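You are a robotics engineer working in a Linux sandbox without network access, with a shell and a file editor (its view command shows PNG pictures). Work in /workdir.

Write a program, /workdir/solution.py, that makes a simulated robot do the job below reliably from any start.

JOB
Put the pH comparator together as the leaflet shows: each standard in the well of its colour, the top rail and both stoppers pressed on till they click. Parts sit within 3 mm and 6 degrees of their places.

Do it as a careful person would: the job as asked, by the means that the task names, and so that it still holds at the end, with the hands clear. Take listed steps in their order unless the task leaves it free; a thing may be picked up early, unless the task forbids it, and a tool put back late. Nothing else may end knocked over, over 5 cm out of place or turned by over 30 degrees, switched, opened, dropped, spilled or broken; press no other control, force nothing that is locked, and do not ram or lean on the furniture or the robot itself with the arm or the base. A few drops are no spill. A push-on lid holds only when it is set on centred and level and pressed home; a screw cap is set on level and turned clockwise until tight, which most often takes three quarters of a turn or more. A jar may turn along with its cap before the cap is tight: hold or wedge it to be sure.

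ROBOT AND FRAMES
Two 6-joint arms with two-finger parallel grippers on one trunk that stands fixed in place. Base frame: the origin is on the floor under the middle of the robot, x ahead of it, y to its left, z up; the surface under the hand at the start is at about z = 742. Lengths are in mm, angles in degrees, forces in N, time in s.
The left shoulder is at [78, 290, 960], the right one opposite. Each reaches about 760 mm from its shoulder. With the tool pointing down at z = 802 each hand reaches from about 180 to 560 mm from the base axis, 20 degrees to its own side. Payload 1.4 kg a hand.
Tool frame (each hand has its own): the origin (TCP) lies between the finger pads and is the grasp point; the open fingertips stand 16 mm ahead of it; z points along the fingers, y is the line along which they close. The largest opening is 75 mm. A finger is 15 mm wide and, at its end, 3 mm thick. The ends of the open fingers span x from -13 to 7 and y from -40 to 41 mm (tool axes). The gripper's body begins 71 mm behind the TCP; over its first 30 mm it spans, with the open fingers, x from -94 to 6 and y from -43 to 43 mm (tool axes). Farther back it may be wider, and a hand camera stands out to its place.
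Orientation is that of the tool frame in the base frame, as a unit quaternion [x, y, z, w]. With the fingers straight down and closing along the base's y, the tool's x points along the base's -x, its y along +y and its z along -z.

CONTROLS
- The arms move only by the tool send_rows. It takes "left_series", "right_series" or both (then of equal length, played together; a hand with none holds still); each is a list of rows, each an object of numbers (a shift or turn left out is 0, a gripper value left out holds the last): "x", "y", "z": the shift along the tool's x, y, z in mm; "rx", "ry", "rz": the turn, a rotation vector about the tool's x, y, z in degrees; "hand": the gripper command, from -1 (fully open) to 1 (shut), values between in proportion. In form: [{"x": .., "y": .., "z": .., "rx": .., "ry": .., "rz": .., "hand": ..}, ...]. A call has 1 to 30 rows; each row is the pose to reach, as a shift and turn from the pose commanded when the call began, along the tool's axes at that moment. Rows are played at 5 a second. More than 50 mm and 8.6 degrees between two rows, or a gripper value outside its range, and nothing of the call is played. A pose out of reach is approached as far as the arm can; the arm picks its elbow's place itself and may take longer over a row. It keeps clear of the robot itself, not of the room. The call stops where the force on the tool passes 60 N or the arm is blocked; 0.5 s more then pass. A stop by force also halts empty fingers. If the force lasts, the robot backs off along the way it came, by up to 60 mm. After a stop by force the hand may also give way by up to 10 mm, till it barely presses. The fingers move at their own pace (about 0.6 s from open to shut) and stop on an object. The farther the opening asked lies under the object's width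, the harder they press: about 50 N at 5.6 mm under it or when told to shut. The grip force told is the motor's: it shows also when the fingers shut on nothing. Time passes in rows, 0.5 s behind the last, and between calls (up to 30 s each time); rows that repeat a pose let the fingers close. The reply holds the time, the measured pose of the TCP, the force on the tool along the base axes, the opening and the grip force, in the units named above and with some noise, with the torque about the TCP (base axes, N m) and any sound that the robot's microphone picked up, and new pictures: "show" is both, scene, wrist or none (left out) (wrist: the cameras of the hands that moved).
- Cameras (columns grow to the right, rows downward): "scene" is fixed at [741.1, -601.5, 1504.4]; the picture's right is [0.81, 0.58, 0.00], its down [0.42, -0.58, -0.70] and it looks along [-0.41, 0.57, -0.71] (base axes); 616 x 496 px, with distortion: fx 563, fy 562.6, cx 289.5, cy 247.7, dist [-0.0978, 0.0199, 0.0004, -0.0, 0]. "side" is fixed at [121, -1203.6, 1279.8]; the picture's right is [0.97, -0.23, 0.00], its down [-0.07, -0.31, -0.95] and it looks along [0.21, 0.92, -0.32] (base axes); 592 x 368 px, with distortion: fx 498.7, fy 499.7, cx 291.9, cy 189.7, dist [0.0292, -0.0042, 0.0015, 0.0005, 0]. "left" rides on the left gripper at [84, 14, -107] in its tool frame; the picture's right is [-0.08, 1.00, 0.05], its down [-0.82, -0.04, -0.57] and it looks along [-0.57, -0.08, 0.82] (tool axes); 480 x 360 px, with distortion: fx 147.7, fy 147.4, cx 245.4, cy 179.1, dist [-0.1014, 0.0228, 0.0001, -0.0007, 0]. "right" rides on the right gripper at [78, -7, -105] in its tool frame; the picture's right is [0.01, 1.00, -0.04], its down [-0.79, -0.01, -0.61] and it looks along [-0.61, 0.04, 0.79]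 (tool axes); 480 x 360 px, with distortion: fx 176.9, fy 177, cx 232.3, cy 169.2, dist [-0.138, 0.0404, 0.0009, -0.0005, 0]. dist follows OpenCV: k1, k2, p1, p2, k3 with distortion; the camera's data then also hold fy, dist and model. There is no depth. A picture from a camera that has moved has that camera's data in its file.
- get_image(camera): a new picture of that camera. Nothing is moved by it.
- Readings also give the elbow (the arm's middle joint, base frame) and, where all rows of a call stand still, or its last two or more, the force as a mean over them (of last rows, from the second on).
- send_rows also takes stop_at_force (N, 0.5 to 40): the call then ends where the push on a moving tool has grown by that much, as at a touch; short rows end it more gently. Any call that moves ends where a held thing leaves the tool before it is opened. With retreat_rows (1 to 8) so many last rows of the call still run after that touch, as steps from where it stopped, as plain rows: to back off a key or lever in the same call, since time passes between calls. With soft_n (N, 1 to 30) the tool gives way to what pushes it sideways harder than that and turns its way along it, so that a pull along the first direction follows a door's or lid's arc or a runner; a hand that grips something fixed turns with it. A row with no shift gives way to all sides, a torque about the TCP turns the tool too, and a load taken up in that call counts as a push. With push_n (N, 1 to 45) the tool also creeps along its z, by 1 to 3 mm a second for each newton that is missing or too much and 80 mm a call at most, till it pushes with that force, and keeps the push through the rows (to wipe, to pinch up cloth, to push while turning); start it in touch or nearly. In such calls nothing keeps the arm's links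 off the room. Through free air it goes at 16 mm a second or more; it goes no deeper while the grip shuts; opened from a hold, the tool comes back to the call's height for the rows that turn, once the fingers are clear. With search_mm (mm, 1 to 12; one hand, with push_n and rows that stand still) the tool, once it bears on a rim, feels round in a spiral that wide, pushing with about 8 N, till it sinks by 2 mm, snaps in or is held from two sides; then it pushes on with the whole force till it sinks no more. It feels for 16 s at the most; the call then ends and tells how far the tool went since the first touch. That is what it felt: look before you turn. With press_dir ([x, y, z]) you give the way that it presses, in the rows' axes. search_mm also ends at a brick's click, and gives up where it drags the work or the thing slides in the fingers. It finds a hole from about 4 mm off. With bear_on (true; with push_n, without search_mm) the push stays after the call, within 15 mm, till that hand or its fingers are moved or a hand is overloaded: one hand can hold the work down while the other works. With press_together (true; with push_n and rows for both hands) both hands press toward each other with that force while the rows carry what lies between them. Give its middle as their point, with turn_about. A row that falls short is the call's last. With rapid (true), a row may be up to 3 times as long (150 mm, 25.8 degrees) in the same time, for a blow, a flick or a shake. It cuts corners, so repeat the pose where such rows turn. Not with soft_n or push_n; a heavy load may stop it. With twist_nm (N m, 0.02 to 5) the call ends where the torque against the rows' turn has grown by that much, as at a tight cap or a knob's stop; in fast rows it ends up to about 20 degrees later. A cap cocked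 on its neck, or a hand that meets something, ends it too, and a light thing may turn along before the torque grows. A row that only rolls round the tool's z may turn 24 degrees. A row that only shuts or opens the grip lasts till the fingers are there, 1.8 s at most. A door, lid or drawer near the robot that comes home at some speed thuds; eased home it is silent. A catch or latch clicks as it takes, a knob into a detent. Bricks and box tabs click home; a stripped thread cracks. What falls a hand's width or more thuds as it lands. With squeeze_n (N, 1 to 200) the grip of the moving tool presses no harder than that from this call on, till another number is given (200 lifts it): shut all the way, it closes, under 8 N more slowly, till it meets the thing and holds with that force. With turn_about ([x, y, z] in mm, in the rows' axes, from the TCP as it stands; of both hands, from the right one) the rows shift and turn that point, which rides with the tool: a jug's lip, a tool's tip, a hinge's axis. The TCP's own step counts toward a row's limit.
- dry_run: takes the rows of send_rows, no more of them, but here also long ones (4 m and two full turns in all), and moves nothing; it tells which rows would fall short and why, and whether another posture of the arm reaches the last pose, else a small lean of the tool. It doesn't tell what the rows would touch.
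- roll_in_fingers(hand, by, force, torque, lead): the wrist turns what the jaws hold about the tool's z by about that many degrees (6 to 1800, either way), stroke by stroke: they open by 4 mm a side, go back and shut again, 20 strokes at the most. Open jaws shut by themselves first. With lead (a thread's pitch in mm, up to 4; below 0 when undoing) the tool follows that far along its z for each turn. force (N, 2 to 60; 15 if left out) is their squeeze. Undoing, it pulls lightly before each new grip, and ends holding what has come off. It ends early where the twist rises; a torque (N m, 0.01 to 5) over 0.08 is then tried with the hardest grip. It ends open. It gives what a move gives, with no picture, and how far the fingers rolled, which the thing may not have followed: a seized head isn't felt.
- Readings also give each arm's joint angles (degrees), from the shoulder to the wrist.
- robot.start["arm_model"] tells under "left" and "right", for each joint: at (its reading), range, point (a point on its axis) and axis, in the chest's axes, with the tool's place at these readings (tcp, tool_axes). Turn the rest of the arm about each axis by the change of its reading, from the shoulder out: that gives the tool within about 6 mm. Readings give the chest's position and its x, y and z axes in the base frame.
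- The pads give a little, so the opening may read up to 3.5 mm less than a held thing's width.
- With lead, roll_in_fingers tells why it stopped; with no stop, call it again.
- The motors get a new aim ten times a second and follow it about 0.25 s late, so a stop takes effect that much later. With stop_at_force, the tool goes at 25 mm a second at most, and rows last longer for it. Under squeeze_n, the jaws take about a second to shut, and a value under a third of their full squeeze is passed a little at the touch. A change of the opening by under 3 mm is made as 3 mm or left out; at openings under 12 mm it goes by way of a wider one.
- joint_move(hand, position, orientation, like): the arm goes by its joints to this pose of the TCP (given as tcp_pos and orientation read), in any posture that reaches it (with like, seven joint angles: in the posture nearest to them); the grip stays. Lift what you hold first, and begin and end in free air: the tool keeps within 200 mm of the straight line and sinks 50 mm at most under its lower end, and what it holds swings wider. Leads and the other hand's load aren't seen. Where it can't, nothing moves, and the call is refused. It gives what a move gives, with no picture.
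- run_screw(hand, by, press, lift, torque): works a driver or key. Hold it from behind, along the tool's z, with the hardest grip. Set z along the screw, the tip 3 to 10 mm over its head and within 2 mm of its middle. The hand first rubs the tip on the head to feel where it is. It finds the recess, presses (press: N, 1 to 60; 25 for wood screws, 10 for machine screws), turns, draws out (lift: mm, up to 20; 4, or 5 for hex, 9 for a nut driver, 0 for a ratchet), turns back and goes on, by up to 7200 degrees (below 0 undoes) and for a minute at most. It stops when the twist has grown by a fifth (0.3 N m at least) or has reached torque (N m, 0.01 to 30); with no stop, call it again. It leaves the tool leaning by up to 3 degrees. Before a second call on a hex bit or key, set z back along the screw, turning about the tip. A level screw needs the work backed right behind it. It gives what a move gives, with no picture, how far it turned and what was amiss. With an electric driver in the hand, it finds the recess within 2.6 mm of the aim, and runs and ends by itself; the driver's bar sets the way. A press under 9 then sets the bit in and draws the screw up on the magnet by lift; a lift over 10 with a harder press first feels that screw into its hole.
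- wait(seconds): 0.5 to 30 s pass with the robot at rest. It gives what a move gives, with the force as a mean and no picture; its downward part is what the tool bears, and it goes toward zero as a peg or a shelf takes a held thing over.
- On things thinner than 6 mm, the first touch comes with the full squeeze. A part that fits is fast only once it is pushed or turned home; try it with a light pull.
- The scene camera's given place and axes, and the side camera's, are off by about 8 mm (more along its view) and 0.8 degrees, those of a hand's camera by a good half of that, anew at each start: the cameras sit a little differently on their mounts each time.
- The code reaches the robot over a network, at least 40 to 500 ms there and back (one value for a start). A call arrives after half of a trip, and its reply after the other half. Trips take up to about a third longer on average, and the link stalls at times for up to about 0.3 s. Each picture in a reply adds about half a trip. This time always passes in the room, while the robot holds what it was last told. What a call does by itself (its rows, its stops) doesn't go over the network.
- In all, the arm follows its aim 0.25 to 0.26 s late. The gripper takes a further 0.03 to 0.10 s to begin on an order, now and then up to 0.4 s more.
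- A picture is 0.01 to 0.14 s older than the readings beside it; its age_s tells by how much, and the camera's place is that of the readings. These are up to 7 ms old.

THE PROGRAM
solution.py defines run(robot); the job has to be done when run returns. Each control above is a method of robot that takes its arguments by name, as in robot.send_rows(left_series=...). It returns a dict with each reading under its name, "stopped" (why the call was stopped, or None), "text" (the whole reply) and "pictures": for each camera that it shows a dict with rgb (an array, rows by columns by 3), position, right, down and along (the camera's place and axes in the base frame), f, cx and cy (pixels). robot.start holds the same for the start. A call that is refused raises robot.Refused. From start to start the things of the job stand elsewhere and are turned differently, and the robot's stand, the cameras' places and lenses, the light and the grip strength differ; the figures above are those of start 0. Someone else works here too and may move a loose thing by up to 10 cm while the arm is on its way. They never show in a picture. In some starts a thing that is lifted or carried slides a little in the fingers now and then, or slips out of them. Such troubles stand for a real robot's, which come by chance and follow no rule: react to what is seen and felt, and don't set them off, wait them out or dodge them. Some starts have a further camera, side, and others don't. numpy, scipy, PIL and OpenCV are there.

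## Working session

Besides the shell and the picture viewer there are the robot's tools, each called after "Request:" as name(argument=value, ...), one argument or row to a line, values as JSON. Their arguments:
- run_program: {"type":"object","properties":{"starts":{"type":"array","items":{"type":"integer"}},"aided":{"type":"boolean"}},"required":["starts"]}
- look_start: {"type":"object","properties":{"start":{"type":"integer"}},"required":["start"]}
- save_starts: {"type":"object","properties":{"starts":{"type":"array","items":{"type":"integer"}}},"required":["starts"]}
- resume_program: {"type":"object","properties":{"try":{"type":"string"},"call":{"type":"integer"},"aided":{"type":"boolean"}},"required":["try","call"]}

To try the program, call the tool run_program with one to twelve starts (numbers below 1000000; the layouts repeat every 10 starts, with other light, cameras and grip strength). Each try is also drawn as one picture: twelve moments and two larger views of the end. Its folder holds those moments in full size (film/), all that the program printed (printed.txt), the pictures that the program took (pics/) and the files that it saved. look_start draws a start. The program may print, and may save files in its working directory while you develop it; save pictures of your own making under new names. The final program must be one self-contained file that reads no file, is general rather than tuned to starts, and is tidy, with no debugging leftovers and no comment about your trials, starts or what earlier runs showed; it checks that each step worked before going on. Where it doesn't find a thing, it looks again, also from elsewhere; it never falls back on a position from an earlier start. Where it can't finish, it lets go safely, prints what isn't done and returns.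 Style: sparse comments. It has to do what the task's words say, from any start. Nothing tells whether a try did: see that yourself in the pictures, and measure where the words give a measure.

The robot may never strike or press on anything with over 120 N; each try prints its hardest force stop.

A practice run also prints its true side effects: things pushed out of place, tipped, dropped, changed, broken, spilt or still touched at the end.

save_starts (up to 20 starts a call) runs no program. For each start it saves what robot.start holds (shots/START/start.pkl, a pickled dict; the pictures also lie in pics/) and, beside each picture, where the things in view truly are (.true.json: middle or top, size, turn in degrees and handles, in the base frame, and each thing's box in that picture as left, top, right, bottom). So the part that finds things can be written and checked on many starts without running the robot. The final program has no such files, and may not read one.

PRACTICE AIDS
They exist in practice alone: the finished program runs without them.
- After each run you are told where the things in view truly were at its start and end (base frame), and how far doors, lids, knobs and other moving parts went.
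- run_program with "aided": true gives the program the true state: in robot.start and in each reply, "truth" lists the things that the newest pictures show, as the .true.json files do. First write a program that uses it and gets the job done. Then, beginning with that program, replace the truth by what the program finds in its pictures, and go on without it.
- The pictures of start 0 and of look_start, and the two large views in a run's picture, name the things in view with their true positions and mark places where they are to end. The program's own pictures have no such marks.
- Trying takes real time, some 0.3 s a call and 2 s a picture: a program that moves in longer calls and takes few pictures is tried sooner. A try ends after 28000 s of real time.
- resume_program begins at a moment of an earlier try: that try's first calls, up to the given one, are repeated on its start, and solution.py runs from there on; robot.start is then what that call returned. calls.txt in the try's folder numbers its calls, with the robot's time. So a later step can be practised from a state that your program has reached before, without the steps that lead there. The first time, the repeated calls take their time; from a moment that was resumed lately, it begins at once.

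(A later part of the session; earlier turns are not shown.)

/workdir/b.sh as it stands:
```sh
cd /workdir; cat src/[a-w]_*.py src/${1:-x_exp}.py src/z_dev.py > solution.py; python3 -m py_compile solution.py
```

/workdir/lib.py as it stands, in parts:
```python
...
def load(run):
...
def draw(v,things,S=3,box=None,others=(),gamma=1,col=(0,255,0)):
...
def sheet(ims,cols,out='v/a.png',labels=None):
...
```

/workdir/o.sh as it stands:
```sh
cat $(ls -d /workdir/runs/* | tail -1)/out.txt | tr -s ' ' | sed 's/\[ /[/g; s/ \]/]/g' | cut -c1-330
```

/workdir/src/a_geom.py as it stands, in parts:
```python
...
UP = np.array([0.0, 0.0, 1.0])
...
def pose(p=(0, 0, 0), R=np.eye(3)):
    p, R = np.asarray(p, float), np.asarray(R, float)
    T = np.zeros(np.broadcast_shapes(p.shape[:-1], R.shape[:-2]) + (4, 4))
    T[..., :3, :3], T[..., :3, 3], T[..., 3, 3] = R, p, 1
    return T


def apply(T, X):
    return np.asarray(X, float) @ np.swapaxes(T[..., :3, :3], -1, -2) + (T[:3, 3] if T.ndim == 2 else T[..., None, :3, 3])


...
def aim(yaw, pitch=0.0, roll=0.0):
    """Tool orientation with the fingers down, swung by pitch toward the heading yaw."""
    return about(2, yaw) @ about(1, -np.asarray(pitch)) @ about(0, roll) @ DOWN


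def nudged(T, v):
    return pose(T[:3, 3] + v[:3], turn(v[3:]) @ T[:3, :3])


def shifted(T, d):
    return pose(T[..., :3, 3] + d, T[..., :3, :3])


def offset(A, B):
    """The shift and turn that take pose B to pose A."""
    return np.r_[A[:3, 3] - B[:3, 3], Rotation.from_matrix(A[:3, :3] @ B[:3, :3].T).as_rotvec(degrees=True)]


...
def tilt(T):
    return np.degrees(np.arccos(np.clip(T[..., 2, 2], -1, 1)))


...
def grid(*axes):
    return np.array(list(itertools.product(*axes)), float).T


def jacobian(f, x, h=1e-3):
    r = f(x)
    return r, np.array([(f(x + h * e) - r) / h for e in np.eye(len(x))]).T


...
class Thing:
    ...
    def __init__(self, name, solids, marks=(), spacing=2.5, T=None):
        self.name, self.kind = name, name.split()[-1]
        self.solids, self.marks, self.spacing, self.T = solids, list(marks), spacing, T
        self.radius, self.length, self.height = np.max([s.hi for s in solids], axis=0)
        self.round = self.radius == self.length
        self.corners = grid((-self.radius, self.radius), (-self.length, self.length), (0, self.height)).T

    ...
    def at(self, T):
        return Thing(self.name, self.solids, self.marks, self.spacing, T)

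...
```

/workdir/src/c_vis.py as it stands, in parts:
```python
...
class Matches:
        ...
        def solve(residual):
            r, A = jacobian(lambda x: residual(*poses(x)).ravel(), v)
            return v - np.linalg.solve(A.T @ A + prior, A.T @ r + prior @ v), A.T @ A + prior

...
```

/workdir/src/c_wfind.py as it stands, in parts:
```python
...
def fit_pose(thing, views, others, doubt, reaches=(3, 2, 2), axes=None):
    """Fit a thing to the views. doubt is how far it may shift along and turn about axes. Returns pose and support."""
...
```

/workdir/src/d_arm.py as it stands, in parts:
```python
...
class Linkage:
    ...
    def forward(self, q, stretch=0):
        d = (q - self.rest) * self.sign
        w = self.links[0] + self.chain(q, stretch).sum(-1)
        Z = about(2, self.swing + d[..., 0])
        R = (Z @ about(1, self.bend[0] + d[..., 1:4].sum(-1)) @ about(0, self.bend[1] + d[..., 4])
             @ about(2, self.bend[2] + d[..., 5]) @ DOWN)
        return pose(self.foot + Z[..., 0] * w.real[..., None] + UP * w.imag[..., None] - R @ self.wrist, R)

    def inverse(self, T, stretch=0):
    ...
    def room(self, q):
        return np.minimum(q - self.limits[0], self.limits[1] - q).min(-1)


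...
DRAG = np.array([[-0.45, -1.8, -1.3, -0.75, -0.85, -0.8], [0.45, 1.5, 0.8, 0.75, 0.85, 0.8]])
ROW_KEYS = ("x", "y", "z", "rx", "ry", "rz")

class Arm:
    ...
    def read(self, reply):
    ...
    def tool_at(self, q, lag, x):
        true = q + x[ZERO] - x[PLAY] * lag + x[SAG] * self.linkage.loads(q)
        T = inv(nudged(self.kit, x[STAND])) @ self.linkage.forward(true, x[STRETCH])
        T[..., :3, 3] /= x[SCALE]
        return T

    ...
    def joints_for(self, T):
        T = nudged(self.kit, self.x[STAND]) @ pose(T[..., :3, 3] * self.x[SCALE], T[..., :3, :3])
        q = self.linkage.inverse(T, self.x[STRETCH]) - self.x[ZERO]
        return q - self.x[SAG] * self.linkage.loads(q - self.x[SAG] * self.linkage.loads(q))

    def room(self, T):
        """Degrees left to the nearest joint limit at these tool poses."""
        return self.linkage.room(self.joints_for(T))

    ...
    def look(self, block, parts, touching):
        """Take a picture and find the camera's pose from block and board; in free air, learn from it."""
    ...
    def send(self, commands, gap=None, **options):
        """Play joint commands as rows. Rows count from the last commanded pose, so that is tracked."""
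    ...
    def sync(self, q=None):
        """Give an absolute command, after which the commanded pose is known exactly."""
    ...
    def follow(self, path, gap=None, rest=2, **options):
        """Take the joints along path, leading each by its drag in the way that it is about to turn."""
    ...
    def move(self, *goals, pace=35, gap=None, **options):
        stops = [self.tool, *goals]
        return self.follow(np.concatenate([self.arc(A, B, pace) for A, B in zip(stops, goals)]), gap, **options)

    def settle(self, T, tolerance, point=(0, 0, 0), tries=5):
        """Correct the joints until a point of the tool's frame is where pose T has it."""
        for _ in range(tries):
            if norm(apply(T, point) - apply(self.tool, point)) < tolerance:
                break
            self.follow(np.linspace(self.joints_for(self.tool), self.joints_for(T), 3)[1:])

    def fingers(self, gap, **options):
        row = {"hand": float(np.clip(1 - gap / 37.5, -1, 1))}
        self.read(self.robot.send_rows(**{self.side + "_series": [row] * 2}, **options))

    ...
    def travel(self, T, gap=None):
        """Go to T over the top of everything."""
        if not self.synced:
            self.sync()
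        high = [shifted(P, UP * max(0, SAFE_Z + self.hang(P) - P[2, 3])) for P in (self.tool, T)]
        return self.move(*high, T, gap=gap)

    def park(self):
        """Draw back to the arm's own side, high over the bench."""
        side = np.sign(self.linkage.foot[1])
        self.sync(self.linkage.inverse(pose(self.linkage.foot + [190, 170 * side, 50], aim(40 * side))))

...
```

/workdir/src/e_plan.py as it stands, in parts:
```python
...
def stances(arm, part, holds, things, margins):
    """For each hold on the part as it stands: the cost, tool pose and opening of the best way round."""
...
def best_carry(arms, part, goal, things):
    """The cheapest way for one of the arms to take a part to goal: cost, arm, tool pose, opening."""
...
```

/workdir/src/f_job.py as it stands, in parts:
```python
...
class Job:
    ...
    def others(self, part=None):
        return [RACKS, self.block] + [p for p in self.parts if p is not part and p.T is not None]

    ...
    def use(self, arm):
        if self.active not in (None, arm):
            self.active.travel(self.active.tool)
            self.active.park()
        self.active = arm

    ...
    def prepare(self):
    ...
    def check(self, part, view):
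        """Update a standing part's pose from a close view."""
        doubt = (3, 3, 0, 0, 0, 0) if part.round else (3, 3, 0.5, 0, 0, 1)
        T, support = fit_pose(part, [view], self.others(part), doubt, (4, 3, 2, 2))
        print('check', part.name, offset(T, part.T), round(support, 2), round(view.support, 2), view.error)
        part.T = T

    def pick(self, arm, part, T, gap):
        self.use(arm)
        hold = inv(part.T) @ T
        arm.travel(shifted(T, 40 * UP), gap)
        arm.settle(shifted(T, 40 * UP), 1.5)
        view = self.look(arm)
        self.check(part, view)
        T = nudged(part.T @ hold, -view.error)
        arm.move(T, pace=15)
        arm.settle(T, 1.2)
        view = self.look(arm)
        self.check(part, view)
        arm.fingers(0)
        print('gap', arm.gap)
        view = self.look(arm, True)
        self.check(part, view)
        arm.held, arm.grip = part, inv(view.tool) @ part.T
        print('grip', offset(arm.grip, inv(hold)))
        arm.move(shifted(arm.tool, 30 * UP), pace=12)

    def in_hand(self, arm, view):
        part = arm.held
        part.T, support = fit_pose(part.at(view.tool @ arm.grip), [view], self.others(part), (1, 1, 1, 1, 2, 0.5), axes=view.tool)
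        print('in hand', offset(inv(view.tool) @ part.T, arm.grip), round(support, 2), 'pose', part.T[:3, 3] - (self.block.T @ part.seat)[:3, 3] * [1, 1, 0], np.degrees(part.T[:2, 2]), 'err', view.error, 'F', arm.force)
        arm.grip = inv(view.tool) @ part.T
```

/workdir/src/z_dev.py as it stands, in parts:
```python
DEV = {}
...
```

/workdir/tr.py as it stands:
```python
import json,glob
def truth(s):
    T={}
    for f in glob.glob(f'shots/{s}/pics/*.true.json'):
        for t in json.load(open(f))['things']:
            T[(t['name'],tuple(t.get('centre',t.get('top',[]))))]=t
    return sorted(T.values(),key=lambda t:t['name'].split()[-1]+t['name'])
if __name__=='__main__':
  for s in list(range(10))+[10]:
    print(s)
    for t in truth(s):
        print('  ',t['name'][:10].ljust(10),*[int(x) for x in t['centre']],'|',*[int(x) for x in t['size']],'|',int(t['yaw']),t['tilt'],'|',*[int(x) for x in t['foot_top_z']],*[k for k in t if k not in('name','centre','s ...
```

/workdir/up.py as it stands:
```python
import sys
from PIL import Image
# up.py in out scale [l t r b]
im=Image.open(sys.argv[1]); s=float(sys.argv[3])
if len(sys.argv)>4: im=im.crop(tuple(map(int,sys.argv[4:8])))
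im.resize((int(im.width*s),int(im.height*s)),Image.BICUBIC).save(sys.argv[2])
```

```bash
cd /workdir && python3 - <<'E'
s=open('src/d_arm.py').read()
old=s[s.index("    def settle("):s.index("    def fingers(")]
new='''    def levers(self, q, point):
        """How a point of the tool's frame moves with each joint, units a degree."""
        return jacobian(lambda q: apply(self.tool_at(q, 0, self.x), point), q)[1]

    def settle(self, T, points, tolerance, tries=6):
        """Come down on pose T until these points of the tool's frame are within tolerance of their places.

        Small corrections make the joints stick and jump, so each try lifts off and brings all of them in sliding.
        """
        q = self.joints_for(T)
        J = self.levers(q, np.mean(points, axis=0))
        back = np.r_[0.5, 0.9 * np.sign(J[2, 1:3]), 0, 0, 0.7]
        back[3:5] = np.clip(np.linalg.solve(J[:2, 3:5], -J[:2] @ back), -3, 3)
        for k in range(tries + 1):
            miss = norm((apply(T, points) - apply(self.tool, points)) * [1, 1, 0.6], axis=1).max()
            print(round(miss, 1), end=' ')
            if miss < tolerance or k == tries:
                return miss < tolerance
            self.follow(np.r_[np.linspace(self.q, q + back, 4)[1:], np.linspace(q + back, q, 9)], rest=3)

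    def press(self, point, forces):
        """Bear straight down with a point of the tool, a force at a time, yielding each reply. Eases off after."""
        start = last = self.linkage.inverse(self.command)
        for force in (*forces, 0):
            command = start - force * self.levers(self.q, point)[2] / STIFFNESS
            yield self.send(np.pad(np.linspace(last, command, 5)[1:], ((0, 2), (0, 0)), "edge"))
            last = command

'''
s=s.replace(old,new).replace('ROW_KEYS =','''STIFFNESS = np.array([80, 80, 80, 10, 10, 10]) * 1000 * np.radians(1) ** 2
ROW_KEYS =''')
open('src/d_arm.py','w').write(s)
s=open('src/a_geom.py').read()
s=s.replace('''        self.corners =''','''        self.feet = np.outer((-1, 1), (0, self.length - self.radius, 0))
        self.corners =''')
open('src/a_geom.py','w').write(s)
s=open('src/f_job.py').read()
s=s.replace("arm.settle(shifted(T, 40 * UP), 1.5)","arm.settle(shifted(T, 40 * UP), [TIP], 1.5)").replace("arm.settle(T, 1.2)","arm.settle(T, [TIP], 1.5)")
s=s.replace("print('check', part.name, offset(T, part.T), round(support, 2), round(view.support, 2), view.error)","print('check', offset(T, part.T)[[0, 1, 5]].round(1), round(support, 2), round(view.support, 2), end=' ')").replace("print('gap', arm.gap)","print('gap', arm.gap, end=' ')")
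s=s[:s.index("    def in_hand(")]+'''    def in_hand(self, arm, touching=False):
        part, view = arm.held, self.look(arm, touching)
        part.T, support = fit_pose(part.at(view.tool @ arm.grip), [view], self.others(part), (0.5, 0.5, 0.5, 0.3, 0.5, 0.3), axes=view.tool)
        print('\\n  in hand', offset(inv(view.tool) @ part.T, arm.grip).round(1), round(support, 2), end=' ')
        arm.grip = inv(view.tool) @ part.T
        return view

    def insert(self, arm):
        part = arm.held
        self.in_hand(arm)
        T = stances(arm, part.at(self.block.T @ part.seat), inv(arm.grip)[None], self.others(part), (3,))[1][0]
        seat = inv(self.block.T) @ T @ arm.grip
        depth = part.mouth - seat[2, 3]

        def tool(above):
            return nudged(shifted(self.block.T @ seat @ inv(arm.grip), (depth + above) * UP), -view.error)

        def where():
            return (apply(inv(self.block.T) @ nudged(arm.tool, view.error) @ arm.grip, part.feet) - apply(seat, part.feet) - depth * UP)[:2 - part.round].ravel().round(1)

        arm.travel(shifted(T, (depth + 12) * UP))
        for attempt in range(6):
            view = self.in_hand(arm)
            feet = apply(arm.grip, part.feet)
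            arm.settle(tool(3), feet, 0.8)
            print('at', where(), end=' ')
            arm.move(shifted(arm.tool, -10 * UP), pace=3)
            view = self.look(arm, True)
            print('then', where(), arm.force, end=' ')
            if where()[2::3].max() < -2.5:
                break
            arm.move(shifted(arm.tool, 12 * UP), pace=8)
        arm.move(shifted(arm.tool, (tool(-depth - 4)[2, 3] - arm.tool[2, 3]) * UP), pace=4)
        view = self.look(arm, True)
        print('\\n  seated', where(), arm.force, 'block', offset(self.block.T, pose())[[0, 1, 5]].round(1), [l for l in arm.reply['text'].split('\\n') if not l.startswith(('left', 'right', 'chest', 'clock'))])
        arm.fingers(arm.gap + 7)
        arm.held = None
        self.seated.append(part)
        arm.move(shifted(arm.tool, 45 * UP), pace=10)
        self.verify(arm, part)

    def verify(self, arm, part):
        view = self.look(arm)
        T, support = fit_pose(part, [view], self.others(part), (0.2, 0.2 if part.round else 1, 5, 0 if part.round else 1, 0, 0), (5, 4, 3, 2))
        print('  verify', offset(T, part.T).round(1), round(support, 2))
        return T

    def press_home(self, arm, part, y):
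        top = apply(self.verify(arm, part), (0, y, part.height))
        yaw, pitch = grid(range(-180, 180, 10), range(5, 50, 3))
        R = aim(yaw, pitch)
        T = pose(top - R @ TIP, R)
        cost = pitch + abs(arm.joints_for(T)[:, 5]) + 999 * (np.minimum(arm.room(T), arm.room(shifted(T, 30 * UP))) < 8)
        T = T[cost.argmin()]
        arm.travel(shifted(T, 15 * UP), 0)
        view = self.look(arm)
        T = nudged(T, -view.error)
        arm.settle(shifted(T, 4 * UP), [TIP], 1.5)
        arm.move(shifted(T, -2 * UP), pace=3)
        for reply in arm.press(TIP, range(4, 44, 5)):
            print('   ', arm.force, (apply(nudged(arm.tool, view.error), TIP) - top).round(1), [l for l in arm.reply['text'].split('\\n') if not l.startswith(('left', 'right', 'chest', 'clock'))])
            if not arm.synced:
                break
        arm.move(shifted(arm.tool, 40 * UP), pace=10)
        self.verify(arm, part)

'''
open('src/f_job.py','w').write(s)
s=open('src/b_kit.py').read()
open('src/b_kit.py','w').write(s.rstrip()+"\nTIP = np.array([2.0, 0, 16])\n\n\n")
E
cat > src/x_exp.py <<'E'
def main(robot):
    job = Job(robot); DEV['job'] = job
    job.prepare()
    for part in job.parts:
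        c, arm, T, gap = best_carry(job.arms, part, job.block.T @ part.seat, job.others(part))
        print(part.name, arm.side, round(180 - tilt(T)), end=' ')
        job.pick(arm, part, T, gap)
        job.insert(arm)
        if part.kind in ('rail', 'stopper'): job.press_home(arm, part, 0)
    job.use(None)
E
sh b.sh
```

```text
(no output)
```

Request:
run_program(
  starts=[0],
)

```text
start 0: the program ran to its end; ended at 1313 s after 509 calls; force stops 0; side effects: none; picture: runs/013_start0/film.png
truly, at the start (base frame, mm): green standard middle [468.0, 286.0, 780.0], turned -167.0 degrees; purple standard middle [301.0, 206.0, 780.0], turned 159.0 degrees; orange standard middle [352.0, 274.0, 780.0], turned -172.0 degrees; blue standard middle [295.0, 268.0, 780.0], turned -149.0 degrees; red standard middle [417.0, 218.0, 780.0], turned 113.0 degrees; teal standard middle [407.0, 254.0, 780.0], turned 72.0 degrees; yellow standard middle [359.0, 212.0, 780.0], turned 149.0 degrees; opal screen middle [332.0, -287.0, 779.0], turned -81.0 degrees; comparator cell middle [510.0, -260.0, 775.0], turned -117.0 degrees; comparator cell middle [464.0, -303.0, 775.0], turned -138.0 degrees; indicator bottle middle [545.0, -316.0, 778.0], turned 158.0 degrees; top rail middle [342.0, -24.0, 764.0], turned -86.0 degrees; cell stopper middle [365.0, -193.0, 760.0], turned -65.0 degrees; cell stopper middle [382.0, -99.0, 760.0], turned 8.0 degrees; brown work board middle [446.0, -28.0, 755.0], turned -84.0 degrees; comparator block middle [472.0, -25.0, 785.0], turned -84.0 degrees
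truly, at the end (base frame, mm): green standard middle [490.0, -21.0, 788.0], turned -159.0 degrees; purple standard middle [499.0, -114.0, 788.0], turned 99.0 degrees; orange standard middle [484.0, 40.0, 788.0], turned -153.0 degrees; blue standard middle [496.0, -83.0, 788.0], turned -130.0 degrees; red standard middle [482.0, 71.0, 788.0], turned 132.0 degrees; teal standard middle [493.0, -53.0, 788.0], turned 101.0 degrees; yellow standard middle [487.0, 9.0, 788.0], turned 178.0 degrees; opal screen middle [506.0, -20.0, 787.0], turned 95.0 degrees; comparator cell middle [447.0, -10.0, 783.0], turned -108.0 degrees; comparator cell middle [441.0, 52.0, 783.0], turned -100.0 degrees; indicator bottle middle [455.0, -95.0, 786.0], turned 174.0 degrees; top rail middle [490.0, -22.0, 821.0], turned -85.0 degrees; cell stopper middle [447.0, -10.0, 810.0], turned -55.0 degrees; cell stopper middle [441.0, 52.0, 810.0], turned 30.0 degrees
 cpu 52 pics 164
```

```bash
sh /workdir/o.sh
```

```text
opal screen right 21 4.2 0.7 check [0.1 0.4 -0.1] 0.72 0.69 1.8 0.3 check [-0.8 0.1 -0.1] 0.09 0.61 gap 3.2 check [0.7 0.1 0.2] 0.66 0.7 grip [1.01 -0.18 1.28 0.05 0.01 0.03]

 in hand [-0.1 0. 0.2 0. -0.2 0.2] 0.61 
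 in hand [-0.1 0.1 0. -0.1 -0.1 -0.2] 0.73 14.3 12.5 3.7 2.2 2.3 1.7 1.1 at [-0.4 -0.7 4.3 -0.3 -0.7 3.9] then [-0.3 0.9 -5.4 0.8 0.9 -6.4] [2.4 0.9 0.5] 
 seated [-0. 2.6 -15.2 1. 2.6 -16.8] [-0.3 1.1 1.1] block [1.7 -1. -0.4] []
 verify [0. -0. 2.9 0.7 0. 0.] 0.65
purple standard right 27 1.6 1.4 check [-0.2 -0.3 -0.] 0.64 0.63 2.4 2.3 1.9 1.1 check [-0.1 0. -0.] 0.55 0.6 gap 13.6 check [0.1 0.3 -0.] 0.56 0.64 grip [-0.42 0.7 -0.99 -0.21 0.11 0.02]

 in hand [-0.6 0.1 0.3 -0.1 -0.4 0.1] 0.51 
 in hand [-0.3 -0.6 0.3 0.1 -0.3 -0.] 0.61 4.6 0.8 at [0.5 0.4 3.8] then [1. 0.2 -5.6] [0.9 0.2 1.4] 
 seated [1.1 0.2 -18.6] [0.1 0.9 3.3] block [1.5 1.9 -0.4] []
 verify [-0. 0.2 -0.6 -0. -0. -0.] 0.56
blue standard left 33 4.4 0.7 check [-0.4 0.6 0.] 0.59 0.51 7.0 6.6 6.6 6.6 6.6 6.6 6.6 check [0. -0.2 0.] 0.43 0.54 gap 13.6 check [0. -0.4 0.] 0.48 0.52 grip [4.74 0.52 10.37 0.08 -0.37 0.14]

 in hand [-0.6 -0.1 0.3 0.1 -0.4 -0.] 0.38 
 in hand [-0.3 0.1 0.4 0.1 -0.3 -0.] 0.54 3.8 0.8 at [-0. -0.7 3.1] then [5.4 -8.6 0.9] [2. -1.6 3.9] 
 in hand [-0.4 -0.4 0.3 0.1 -0.4 -0.] 0.54 10.2 3.5 1.9 2.3 2.4 0.7 at [0.2 -0.3 4.] then [-0.5 -0.4 -6.3] [0.7 -1.4 3.2] 
 seated [-0.1 -0.9 -18.] [0.5 1.3 2.5] block [0.9 2.9 -0.2] []
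 verify [-0.1 -0.2 -0.7 0. -0. 0.] 0.51
teal standard left 27 4.6 1.5 0.7 check [-0.4 -0.2 -0.] 0.59 0.5 0.8 check [-0.6 0.6 0.] 0.51 0.51 gap 13.6 check [0.1 -1.3 0.] 0.54 0.51 grip [0.98 0.43 -0.16 -0.29 0.06 -0.1]

 in hand [-0.4 0.1 0.2 0. -0.2 -0.] 0.43 
 in hand [-0.5 -0. 0.3 0. -0.4 -0.] 0.38 1.0 3.3 1.2 2.9 2.0 1.4 0.9 at [-0.2 0.4 4.3] then [-0.2 -0.4 -5.4] [-1.9 1.5 1.8] 
 seated [0.5 -0.9 -18.5] [1.2 -1. 4.7] block [2.2 1.9 -0.5] []
 verify [-0. -0.4 -0.6 0. -0. 0.] 0.52
green standard left 21 6.0 1.4 check [0. -0.1 0.] 0.54 0.51 0.7 check [-0.1 0.3 0.] 0.52 0.52 gap 13.6 check [-0.2 -0.1 0.] 0.45 0.53 grip [-0.06 0.71 -0.54 -0.1 0.09 0.11]

 in hand [-0.8 0. 0.3 0. -0.5 0.] 0.38 
 in hand [0. -0.1 0.2 0. -0.1 -0.] 0.44 4.0 2.8 3.5 1.9 1.7 2.1 0.7 at [0.6 -0.2 2.9] then [0.7 -0.6 -4.2] [0.5 -0.9 1.1] 
 seated [0.7 -0.6 -18.6] [-2.1 0.9 1.8] block [1.9 2.1 -0.5] []
 verify [0. 0.1 -0.5 -0. 0. 0.] 0.57
yellow standard left 21 4.0 0.6 check [-0.3 -0.2 0.] 0.58 0.57 1.2 check [-0.4 0.7 0.] 0.45 0.58 gap 13.6 check [0.6 -0.1 0.] 0.36 0.57 grip [-0.06 -0.07 -0.55 0.17 0.12 0.08]

 in hand [-0.6 0.2 0.3 -0. -0.4 -0.] 0.39 
 in hand [-0.1 -0.2 0.2 0.1 -0.2 -0.] 0.67 6.4 2.8 1.0 0.5 at [0.3 -0.3 3.3] then [-0.4 -0.6 -5.2] [0.2 -0.6 1.3] 
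 seated [-0.4 -0.7 -17.9] [-0.7 -0.5 3.8] block [1.7 2.1 -0.5] []
 verify [-0. -0.3 -0.5 0. -0. -0.] 0.6
orange standard left 21 5.8 1.5 check [-0.3 -0. 0.] 0.56 0.49 0.3 check [-0.3 0.4 0.] 0.52 0.48 gap 13.6 check [0.4 -0. 0.] 0.4 0.5 grip [-0.03 0.33 0.24 0.03 -0.01 0.17]

 in hand [-0.6 -0.4 0.2 0. -0.4 0.] 0.4 
 in hand [-0.6 0.5 0.2 -0.1 -0.4 0.] 0.5 8.8 0.7 at [-0.6 -0.4 2.9] then [0.1 -0.6 -5.4] [0.1 -0.1 1.9] 
 seated [0.3 -0.6 -18.] [0.2 -0.5 3.5] block [1.7 2. -0.4] []
 verify [-0.1 -0.6 -0.9 0. -0. 0.] 0.53
red standard left 21 3.6 1.1 check [-0.5 0. 0.] 0.55 0.52 0.5 check [-0.1 0.1 0.] 0.52 0.57 gap 13.6 check [0.1 0.2 0.] 0.46 0.56 grip [0.79 0.56 0.01 0.08 0.12 -0.02]

 in hand [-0.5 -0. 0.3 0. -0.4 -0.] 0.38 
 in hand [-0.2 -0.2 0.2 0.1 -0.2 -0.] 0.43 5.4 2.3 1.3 1.1 0.6 at [0.2 0.3 2.2] then [0.1 -0.4 -7.3] [0.4 -0.5 1.5] 
 seated [0.4 -0.6 -18.4] [0.1 0.9 3.7] block [1.6 2. -0.4] []
 verify [-0. -0.3 -0.5 0. -0. -0.] 0.52
top rail right 8 1.0 check [0.2 -0.4 0.] 0.74 0.68 0.4 check [0. 0.1 -0.1] 0.71 0.65 gap 18.6 check [0.2 0.1 -0.] 0.65 0.66 grip [-0.27 -0.1 -0.42 0.09 -0.04 0.09]

 in hand [0. -0. 0. 0.2 0.1 -0.1] 0.74 
 in hand [-0. 0. 0. 0. -0. -0.1] 0.43 5.2 2.2 1.4 2.0 1.5 1.5 2.6 at [-1.5 -1.4 1.5 -2.2 -1.4 3.1] then [-2.3 -2.1 0.6 -2.8 -2.1 2.8] [5.6 3.8 3.1] 
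 in hand [-0. 0.1 0.1 0. -0. 0.1] 0.45 8.0 5.4 4.3 2.8 1.4 1.0 4.2 at [-2.6 -2.2 -1.2 -3. -2.2 1.7] then [1.8 -0.7 -1.1 0.7 -0.7 0.1] [4.7 3.8 1.6] 
 in hand [0. -0.2 -0.4 0.1 0.1 -0.] 0.48 5.5 4.7 1.3 1.2 2.9 1.5 0.9 at [0.4 -0.3 2.9 -0.5 -0.3 1.8] then [1.3 -0.1 -4.6 0.4 -0.1 -5.4] [5.2 3.2 0.9] 
 seated [1.3 -0.3 -4.3 0.4 -0.3 -5.8] [4.4 3.6 3.3] block [1.8 1.7 -0.5] []
 verify [0.1 -0. 3.7 -2.6 0. -0.] 0.41
 verify [0. -0. -4.2 -1.4 0. -0.] 0.68
3.6 1.0 [4.7 2.8 9.2] [1.2 1.3 4.] []
 [-0.1 1.3 11.7] [1. 1.1 2.7] []
 [3. 1.4 15.5] [1. 1.3 1.5] []
 [-4.9 -2.1 18.5] [0.9 1. -0.3] []
 [-1.1 -0.3 22.3] [0.4 0.9 -2.3] ['heard: snap']
 [1.8 1.1 27.2] [-0.4 0.4 -4.4] []
 [-0.8 0.3 30.4] [-1.9 -0.3 -10.2] []
 [2.2 0.7 35.9] [-1.7 -0.2 -11.4] []
 [-3.9 -2.7 2.1] [1.1 0.9 3.7] []
 verify [0.1 0.1 -0.6 -0.1 -0. 0.] 0.57
middle cell right 15 1.4 check [-0.4 -0.4 -0.] 0.5 0.63 1.0 check [0.2 -0. -0.] 0.41 0.61 gap 18.3 check [0.2 0.1 -0.] 0.48 0.63 grip [0.42 0.72 1.74 -0.17 0.5 -0.02]

 in hand [-0.4 0. 0.1 -0. -0.5 0.] 0.44 
 in hand [-0. -0.3 0.1 0.1 -0.1 -0.] 0.47 5.4 1.2 1.9 1.3 1.3 0.7 at [0.1 -0.7 3.] then [0.4 -0.6 -7.] [0.8 0.2 1.9] 
 seated [1.1 -0. -12.8] [1. 0. 5.1] block [1.3 1.7 -0.6] []
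 verify [-0. -0.1 2.6 0. -0. 0.] 0.38
outer cell right 21 5.4 0.6 check [-0.5 -0.1 -0.] 0.51 0.7 0.9 check [0.4 -0.5 -0.] 0.42 0.68 gap 18.3 check [1.1 1. -0.] 0.49 0.69 grip [-0.38 0.76 1.75 -0.02 0.46 0.13]

 in hand [-0.3 -0.1 -0.1 0. -0. -0.] 0.38 
 in hand [0.2 -0.6 0.1 0.2 0.2 -0.] 0.48 6.0 2.1 1.8 0.8 1.9 1.2 0.9 at [0.6 0.4 3.9] then [1. 0.6 -4.8] [0.1 0.5 1.6] 
 seated [1.3 1. -13.] [0.4 -0.7 3.8] block [1.3 1.6 -0.5] []
 verify [0.1 -0.1 2.3 0. 0. 0.] 0.39
middle stopper right 15 5.1 1.0 check [-0. -0.2 0.] 0.6 0.7 1.3 check [0.1 -0.2 -0.] 0.5 0.58 gap 20.3 check [0.2 0.9 -0.] 0.36 0.65 grip [-0.34 0.37 0.74 0.19 0.12 0.41]

 in hand [-0.2 0. -0.1 -0. 0. 0.] 0.43 
 in hand [0. 0.1 0.1 0. 0. -0.] 0.42 7.4 2.0 0.7 at [-0.4 0.2 3.8] then [0.6 0.1 -3.4] [0.7 -0.3 4.1] 
 seated [1.5 0.7 -3.6] [0.6 -0.1 7.7] block [1.2 2. -0.7] []
 verify [-0. -0.1 3.9 0. -0. 0.] 0.38
 verify [-0.1 -0. 4. 0. -0. -0.] 0.39
7.0 2.6 4.5 0.2 [-0.7 -0.1 5.2] [-0.7 1. -2.8] []
 [0.3 -0.6 10.2] [-1.2 0.9 -4.1] []
 [-0.7 -0.3 15.4] [-1.8 1.2 -5.5] []
 [-2. 0.2 19.8] [-2.3 1.1 -6.9] []
 [-2.4 -0.5 24.9] [-2.8 1. -8.5] ['heard: snap']
 [0.3 -0.1 29.5] [-4.1 0.2 -11.] []
 [2. 1.4 31.9] [-5.4 -0.4 -16.2] []
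 [-3.9 -2.7 36.8] [-4.7 -0.3 -17.5] []
 [-3.3 -1.7 2.] [-2.5 1. -3.1] []
 verify [-0. -0. 3.8 -0. -0. -0.] 0.63
outer stopper right 15 2.4 0.9 check [0. -0.1 0.] 0.64 0.72 1.0 check [-0. 0.1 -0.] 0.59 0.71 gap 20.3 check [-0.3 0.7 -0.] 0.26 0.71 grip [-0.65 1.02 -0.59 0.03 -0.22 -0.02]

 in hand [-0.3 -0.3 0. 0. 0. -0.] 0.35 
 in hand [-0.1 -0.2 0. 0. 0. -0.] 0.41 7.3 1.0 1.7 1.8 2.0 1.6 0.3 at [0.2 0.1 3.3] then [0.9 0.8 -3.3] [0.1 1.1 2.1] 
 seated [1.2 1.1 -3.6] [2.4 0.9 8.7] block [1.3 1.5 -0.6] []
 verify [-0.1 -0. 3.6 0. -0. 0.] 0.36
 verify [-0.1 -0. 3.6 0. -0. 0.] 0.38
5.5 1.6 1.4 [0.5 0.3 0.1] [-1.1 -0.3 -1.8] []
 [1. 1.9 5.5] [-1.2 0. -2.] []
 [0.7 -0.2 10.4] [-2.7 -1. -3.7] []
 [0.6 0.9 13.7] [-2.8 -1.6 -5.2] []
 [-0.3 -1. 16.9] [-4.3 -2.8 -6.8] ['heard: snap']
 [1. 1.8 23.] [-5.7 -3.1 -9.2] []
 [-1. -1.6 27.2] [-5.8 -3.4 -10.4] []
 [-1.2 0.6 28.] [-7.2 -4.6 -16.2] []
 [-1.7 -1.9 -1.] [-3.5 -1.9 -0.6] []
 verify [-0. -0.1 3.4 0. -0. 0.] 0.56
indicator bottle right 15 4.7 0.8 check [-0.1 -0.2 -0.] 0.55 0.59 0.5 check [0.1 -0. -0.] 0.5 0.65 gap 26.1 check [0.1 0.7 -0.] 0.43 0.65 grip [0.06 0.43 0.33 0.03 0.33 0.01]

 in hand [-0.7 0.1 0.5 -0. -0.7 0.] 0.6 
 in hand [0.3 -0. -0.3 -0. 0.2 0.] 0.49 4.4 0.6 at [-0.3 0.3 3.6] then [-0. 0.5 -7.3] [-0.3 -0.2 1.5] 
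 seated [-0.1 0.5 -10.9] [-0.1 -0.1 5.4] block [1.4 1.6 -0.6] []
 verify [-0.2 0.3 2.6 -0. -0. -0.] 0.51
```

```bash
cd /workdir && python3 up.py runs/013_start0/film/11_*.png v/b.png 3 280 170 616 496; cat > t.py <<'E'
from lib import *
L,V,arms=load('runs/013_start0')
ks=[k for k,v in enumerate(V) if v.held=='blue standard'][0]
ims=[draw(V[k],[],1) for k in (ks-3,ks-2,-1)]
sheet(ims,3)
v=V[ks-2]; print(v.tool,v.eye,{k:T[:3,3] for k,T in v.parts.items() if 'stan' in k}); print([m['force'] for m in L['moves'] if v.i-8<m['i']<v.i])
E
python3 t.py
```

```text
[[  -0.65    0.64    0.41 -162.88]
 [   0.54    0.77   -0.35  302.72]
 [  -0.54   -0.     -0.84   63.52]
 [   0.      0.      0.      1.  ]] [-252.3   393.21  111.04] {'purple standard': array([  1.18, -88.08,   8.  ]), 'blue standard': array([-157.5 ,  299.54,   -0.  ]), 'teal standard': array([-50.39, 274.2 ,  -0.  ]), 'green standard': array([ 10.99, 299.04,  -0.  ]), 'yellow standard': array([-101.08,  238.38,    0.  ]), 'orange standard': array([-101.07,  298.9 ,   -0.  ]), 'red standard': array([-44.95, 238.22,  -0.  ])}
[array([ 0.7, -1. ,  1.6]), array([-0.2, -1.3,  2.8]), array([-0.3, -0.7,  1.1]), array([-0.2, -1.1,  1.4]), array([ 0.1, -0.7,  2. ]), array([-0.9, -0.2,  2.3]), array([ 0.2, -1.3,  1.8])]
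```

View /workdir/v/b.png

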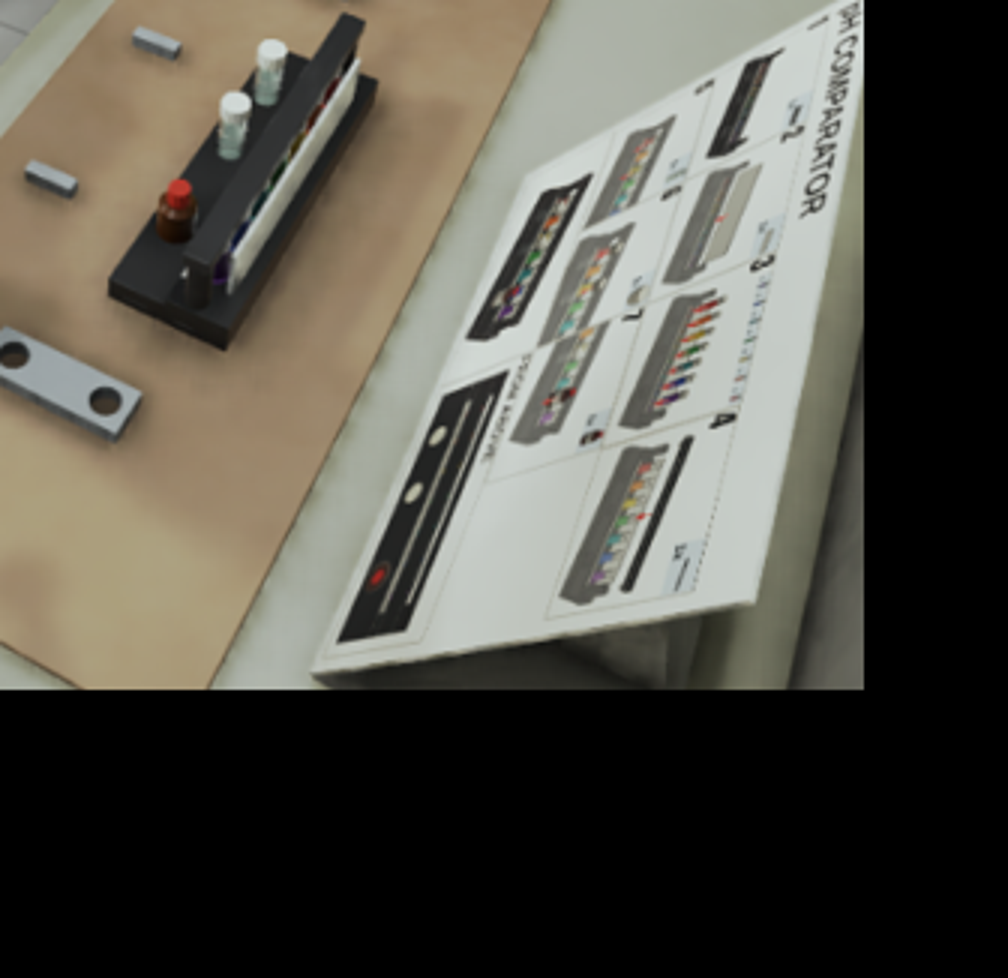

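View /workdir/v/a.png

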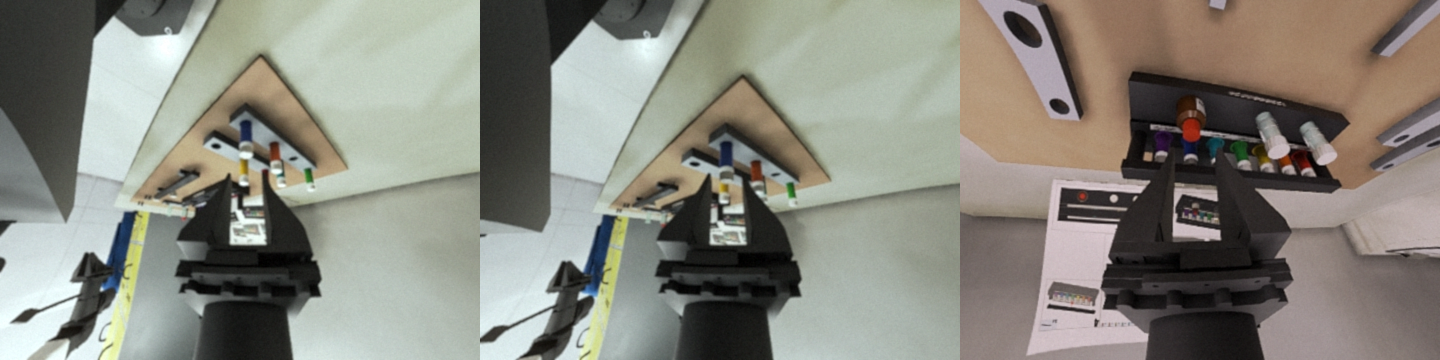

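```bash
cd /workdir && cat >> lib.py <<'E'
def extra(o): return [l for l in o['text'].split('\n') if not l.startswith(('left_','right_','chest','clock','left joints','right joints'))]
E
cat > t.py <<'E'
from lib import *
L,V,arms=load('runs/013_start0')
for i,(n,k,o) in enumerate(L['log']):
    if n not in('get_image','start') and extra(o): print(i,n,extra(o))
print([k for k in L['log'][-1][2]]); print(L['log'][V[-1].i][2]['text'])
ks=[k for k,v in enumerate(V) if v.held=='blue standard'][0]
for m in L['moves']:
    if V[ks-4].i<m['i']<V[ks].i+3: print(m['i'],m['side'],m['q'].round(1),(m['cmd'][-1]-m['q']).round(2))
print('rail')
ks=[k for k,v in enumerate(V) if v.held=='top rail'][0]
for m in L['moves']:
    if V[ks].i<m['i']<V[ks+2].i: print(m['i'],m['side'],m['q'].round(1),(m['cmd'][-1]-m['q']).round(2))
print('screen')
ks=[k for k,v in enumerate(V) if v.held=='opal screen'][0]
for m in L['moves']:
    if V[ks].i<m['i']<V[ks+2].i: print(m['i'],m['side'],m['q'].round(1),(m['cmd'][-1]-m['q']).round(2))
E
python3 t.py
```

```text
155 send_rows ["left hand out of reach, approached as far as the arm can: row 4 (row 4: the arm would meet the robot's body; short by 7.0 mm and 0.0 degrees)"]
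156 send_rows ["left hand out of reach, approached as far as the arm can: row 1 (row 1: the arm would meet the robot's body; short by 9.0 mm and 1.0 degrees)"]
157 send_rows ["left hand out of reach, approached as far as the arm can: row 1 (row 1: the arm would meet the robot's body; short by 9.0 mm and 1.0 degrees)"]
158 send_rows ["left hand out of reach, approached as far as the arm can: row 1 (row 1: the arm would meet the robot's body; short by 9.0 mm and 1.0 degrees)"]
159 send_rows ["left hand out of reach, approached as far as the arm can: row 1 (row 1: the arm would meet the robot's body; short by 9.0 mm and 1.0 degrees)"]
160 send_rows ["left hand out of reach, approached as far as the arm can: row 1 (row 1: the arm would meet the robot's body; short by 9.0 mm and 1.0 degrees)"]
161 send_rows ["left hand out of reach, approached as far as the arm can: row 1 (row 1: the arm would meet the robot's body; short by 9.0 mm and 1.0 degrees)"]
357 send_rows ['heard: snap']
441 send_rows ['heard: snap']
482 send_rows ['heard: snap']
['stopped', 'text', 'clock', 'left_tcp_pos', 'left_orientation', 'left_wrist_force', 'left_torque', 'left_finger_gap', 'left_grip_force', 'left_joint angles', 'left_elbow', 'right_tcp_pos', 'right_orientation', 'right_wrist_force', 'right_torque', 'right_finger_gap', 'right_grip_force', 'right_joint angles', 'right_elbow', 'chest position', 'chest axes', 'pictures']
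taken
150 right [23.2 32.5 91.4 28.4 94.4 19.8] [-0.08  1.39  0.78 -0.62 -0.04 -0.06]
152 left [ -0.5 -17.4 153.7  17.   73.1 -25.5] [ 0.47  0.64  0.79 -1.34 -0.89 -0.87]
153 left [ -0.8 -17.8 153.6  16.6  72.8 -25.8] [-0.46  0.59  0.96 -1.36 -0.83 -0.69]
155 left [ -1.  -11.8 158.1   6.8  72.7 -26. ] [-0.78  3.82  2.52 -6.81 -1.22 -1.05]
156 left [ -1.  -11.8 158.1   6.3  72.7 -26. ] [-0.75  3.82  2.5  -6.32 -1.23 -1.05]
157 left [ -1.  -11.8 158.1   6.3  72.7 -26. ] [-0.75  3.82  2.5  -6.32 -1.23 -1.05]
158 left [ -1.  -11.8 158.1   6.3  72.7 -26. ] [-0.75  3.82  2.5  -6.32 -1.23 -1.05]
159 left [ -1.  -11.8 158.1   6.3  72.7 -26. ] [-0.75  3.82  2.5  -6.32 -1.23 -1.05]
160 left [ -1.  -11.8 158.1   6.3  72.7 -26. ] [-0.75  3.82  2.5  -6.32 -1.23 -1.05]
161 left [ -1.  -11.8 158.1   6.3  72.7 -26. ] [-0.75  3.82  2.5  -6.32 -1.23 -1.05]
165 left [ -1.1 -19.5 154.6  16.2  72.5 -26. ] [ 0.11 -0.52 -2.14  1.76  0.28  0.04]
rail
313 right [ 33.3  63.5  35.3  75.7  78.  -58. ] [-0.47 -2.16 -0.18 -0.28 -0.59 -0.49]
315 right [ 33.3  63.7  36.6  73.6  78.6 -57.6] [-0.53  1.21 -0.02  0.05 -0.96 -0.56]
316 right [ 33.4  63.9  36.   74.2  78.5 -57.5] [-0.61  0.98  0.47 -0.38 -1.08 -0.61]
317 right [ 33.4  63.7  36.1  74.4  78.6 -57.3] [-0.7   1.03  0.34 -0.62 -1.34 -0.83]
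318 right [ 33.2  63.5  36.5  74.1  78.1 -58. ] [-0.6   1.22 -0.07 -0.43 -1.04 -0.31]
319 right [ 33.3  63.3  36.7  74.   78.2 -57.5] [-0.61  1.56 -0.31 -0.3  -1.   -0.57]
320 right [ 33.3  63.9  35.8  74.8  78.4 -57.4] [-0.61  1.26  0.57 -0.96 -1.15 -0.71]
321 right [ 33.4  63.1  37.2  73.9  78.6 -57.3] [-0.17 -1.93  2.19 -2.66 -0.36 -0.15]
screen
112 right [ 28.8  58.4  50.4  63.   66.2 -62.5] [ 0.44 -0.31  0.98 -2.49 -0.47 -0.33]
114 right [ 28.6  57.9  51.5  61.8  66.6 -61.7] [-0.55  0.62  1.01 -3.58 -0.49 -0.29]
115 right [ 28.5  58.   51.7  58.8  67.2 -61.2] [-0.47  0.55  0.85 -0.72 -1.04 -0.71]
116 right [ 28.7  58.   51.7  59.3  66.9 -61.3] [-0.58  0.57  0.75 -0.88 -1.14 -0.79]
117 right [ 28.6  57.8  52.   59.1  67.  -61.5] [-0.56  0.71  0.41 -0.68 -1.39 -0.69]
118 right [ 28.5  57.7  51.3  59.5  66.4 -61.5] [-0.46  0.82  0.8  -0.9  -1.04 -0.66]
119 right [ 28.5  57.7  51.5  59.7  66.5 -61.6] [-0.37  0.87  0.84 -1.18 -0.94 -0.53]
120 right [ 28.6  57.9  53.6  56.9  66.5 -61.5] [-0.11  1.04  0.34 -0.41 -0.04 -0.09]
```

```bash
cd /workdir && cp src/x_exp.py src/x_full.py && cat > src/x_exp.py <<'E'
def main(robot):
    job = Job(robot); DEV['job'] = job
    for arm in job.arms: arm.park()
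    N = DEV['notes'] = []
    rng = np.random.default_rng(0)
    for arm in job.arms:
        L = arm.linkage; sg = np.sign(L.foot[1]); n = 0
        while n < 250:
            T = pose((rng.uniform(170, 380), sg * rng.uniform(-100, 650), rng.uniform(750, 950)), aim(rng.uniform(-130, 130), rng.uniform(-20, 50)))
            if L.room(L.inverse(T)) < 3: continue
            n += 1
            row = dict(zip(ROW_KEYS, map(float, offset(inv(arm.command) @ T, pose()))))
            t = robot.dry_run(**{arm.side + '_series': [row]})['text']
            N.append((arm.side, T, L.inverse(T), arm.bracket, t))
    for arm, p, R in ((job.arms[0], (480, 0, 900), aim(-35, 25)), (job.arms[1], (520, -250, 900), aim(5, 12))):
        L = arm.linkage; q = L.inverse(pose(p, R)); arm.sync(q)
        foot = apply(inv(pose(p, R)), np.array(p) - 50 * UP)
        J = jacobian(lambda q: apply(L.forward(q), foot), q)[1]
        back = np.r_[0.5, 0.9 * np.sign(J[2, 1:3]), 0, 0, 0.7]
        back[3:5] = np.clip(np.linalg.solve(J[:2, 3:5], -J[:2] @ back), -3, 3)
        lead = lambda w: DRAG.mean(0) + w * np.ptp(DRAG, axis=0) / 2
        for sc, n, pw in ((1, 1, 1), (1, 2, 1), (1, 4, 1), (1, 8, 1), (2, 2, 1), (2, 4, 1), (2, 8, 1), (2, 6, 2), (3, 4, 1)):
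            E = []
            for k in range(8):
                qq = q + rng.normal(0, 0.15, 6); b = back * sc
                arm.send(np.r_[[qq + b + lead(np.sign(b))] * 3, qq + np.linspace(1, 0, n + 1)[:, None] ** pw * b + lead(-np.sign(b)), [qq + lead(-np.sign(b))] * 2])
                E.append(arm.q - qq)
            E = np.array(E); print(sc, n, pw, (E @ J.T).std(0).round(2), E.mean(0).round(1), E.std(0).round(2))
        arm.park()
E
sh b.sh
```

```text
(no output)
```

Request:
run_program(
  starts=[3],
)

```text
start 3: the program ran to its end; ended at 503 s after 650 calls; force stops 0; side effects: none; picture: runs/014_start3/film.png
truly, at the start (base frame, mm): green standard middle [438.0, 276.0, 782.0], turned 120.0 degrees; purple standard middle [562.0, 246.0, 782.0], turned -86.0 degrees; orange standard middle [558.0, 306.0, 782.0], turned -140.0 degrees; blue standard middle [604.0, 336.0, 782.0], turned 45.0 degrees; red standard middle [486.0, 323.0, 782.0], turned -20.0 degrees; teal standard middle [496.0, 266.0, 782.0], turned -31.0 degrees; yellow standard middle [451.0, 239.0, 782.0], turned 77.0 degrees; opal screen middle [490.0, -255.0, 781.0], turned 107.0 degrees; comparator cell middle [543.0, -324.0, 777.0], turned 74.0 degrees; comparator cell middle [440.0, -342.0, 770.0], turned 47.0 degrees; indicator bottle middle [630.0, -398.0, 773.0], turned 150.0 degrees; top rail middle [501.0, 215.0, 760.0], turned 6.0 degrees; cell stopper middle [526.0, -164.0, 762.0], turned 165.0 degrees; cell stopper middle [425.0, -122.0, 755.0], turned -49.0 degrees
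truly, at the end (base frame, mm): green standard middle [438.0, 276.0, 782.0], turned 120.0 degrees; purple standard middle [562.0, 246.0, 782.0], turned -86.0 degrees; orange standard middle [558.0, 306.0, 782.0], turned -140.0 degrees; blue standard middle [604.0, 336.0, 782.0], turned 45.0 degrees; red standard middle [486.0, 323.0, 782.0], turned -20.0 degrees; teal standard middle [496.0, 266.0, 782.0], turned -31.0 degrees; yellow standard middle [451.0, 239.0, 782.0], turned 77.0 degrees; opal screen middle [490.0, -255.0, 781.0], turned 107.0 degrees; comparator cell middle [543.0, -324.0, 777.0], turned 74.0 degrees; comparator cell middle [440.0, -342.0, 770.0], turned 47.0 degrees; indicator bottle middle [630.0, -398.0, 773.0], turned 150.0 degrees; top rail middle [501.0, 215.0, 760.0], turned 6.0 degrees; cell stopper middle [526.0, -164.0, 762.0], turned 165.0 degrees; cell stopper middle [425.0, -122.0, 755.0], turned -49.0 degrees
 cpu 1 pics 0
```

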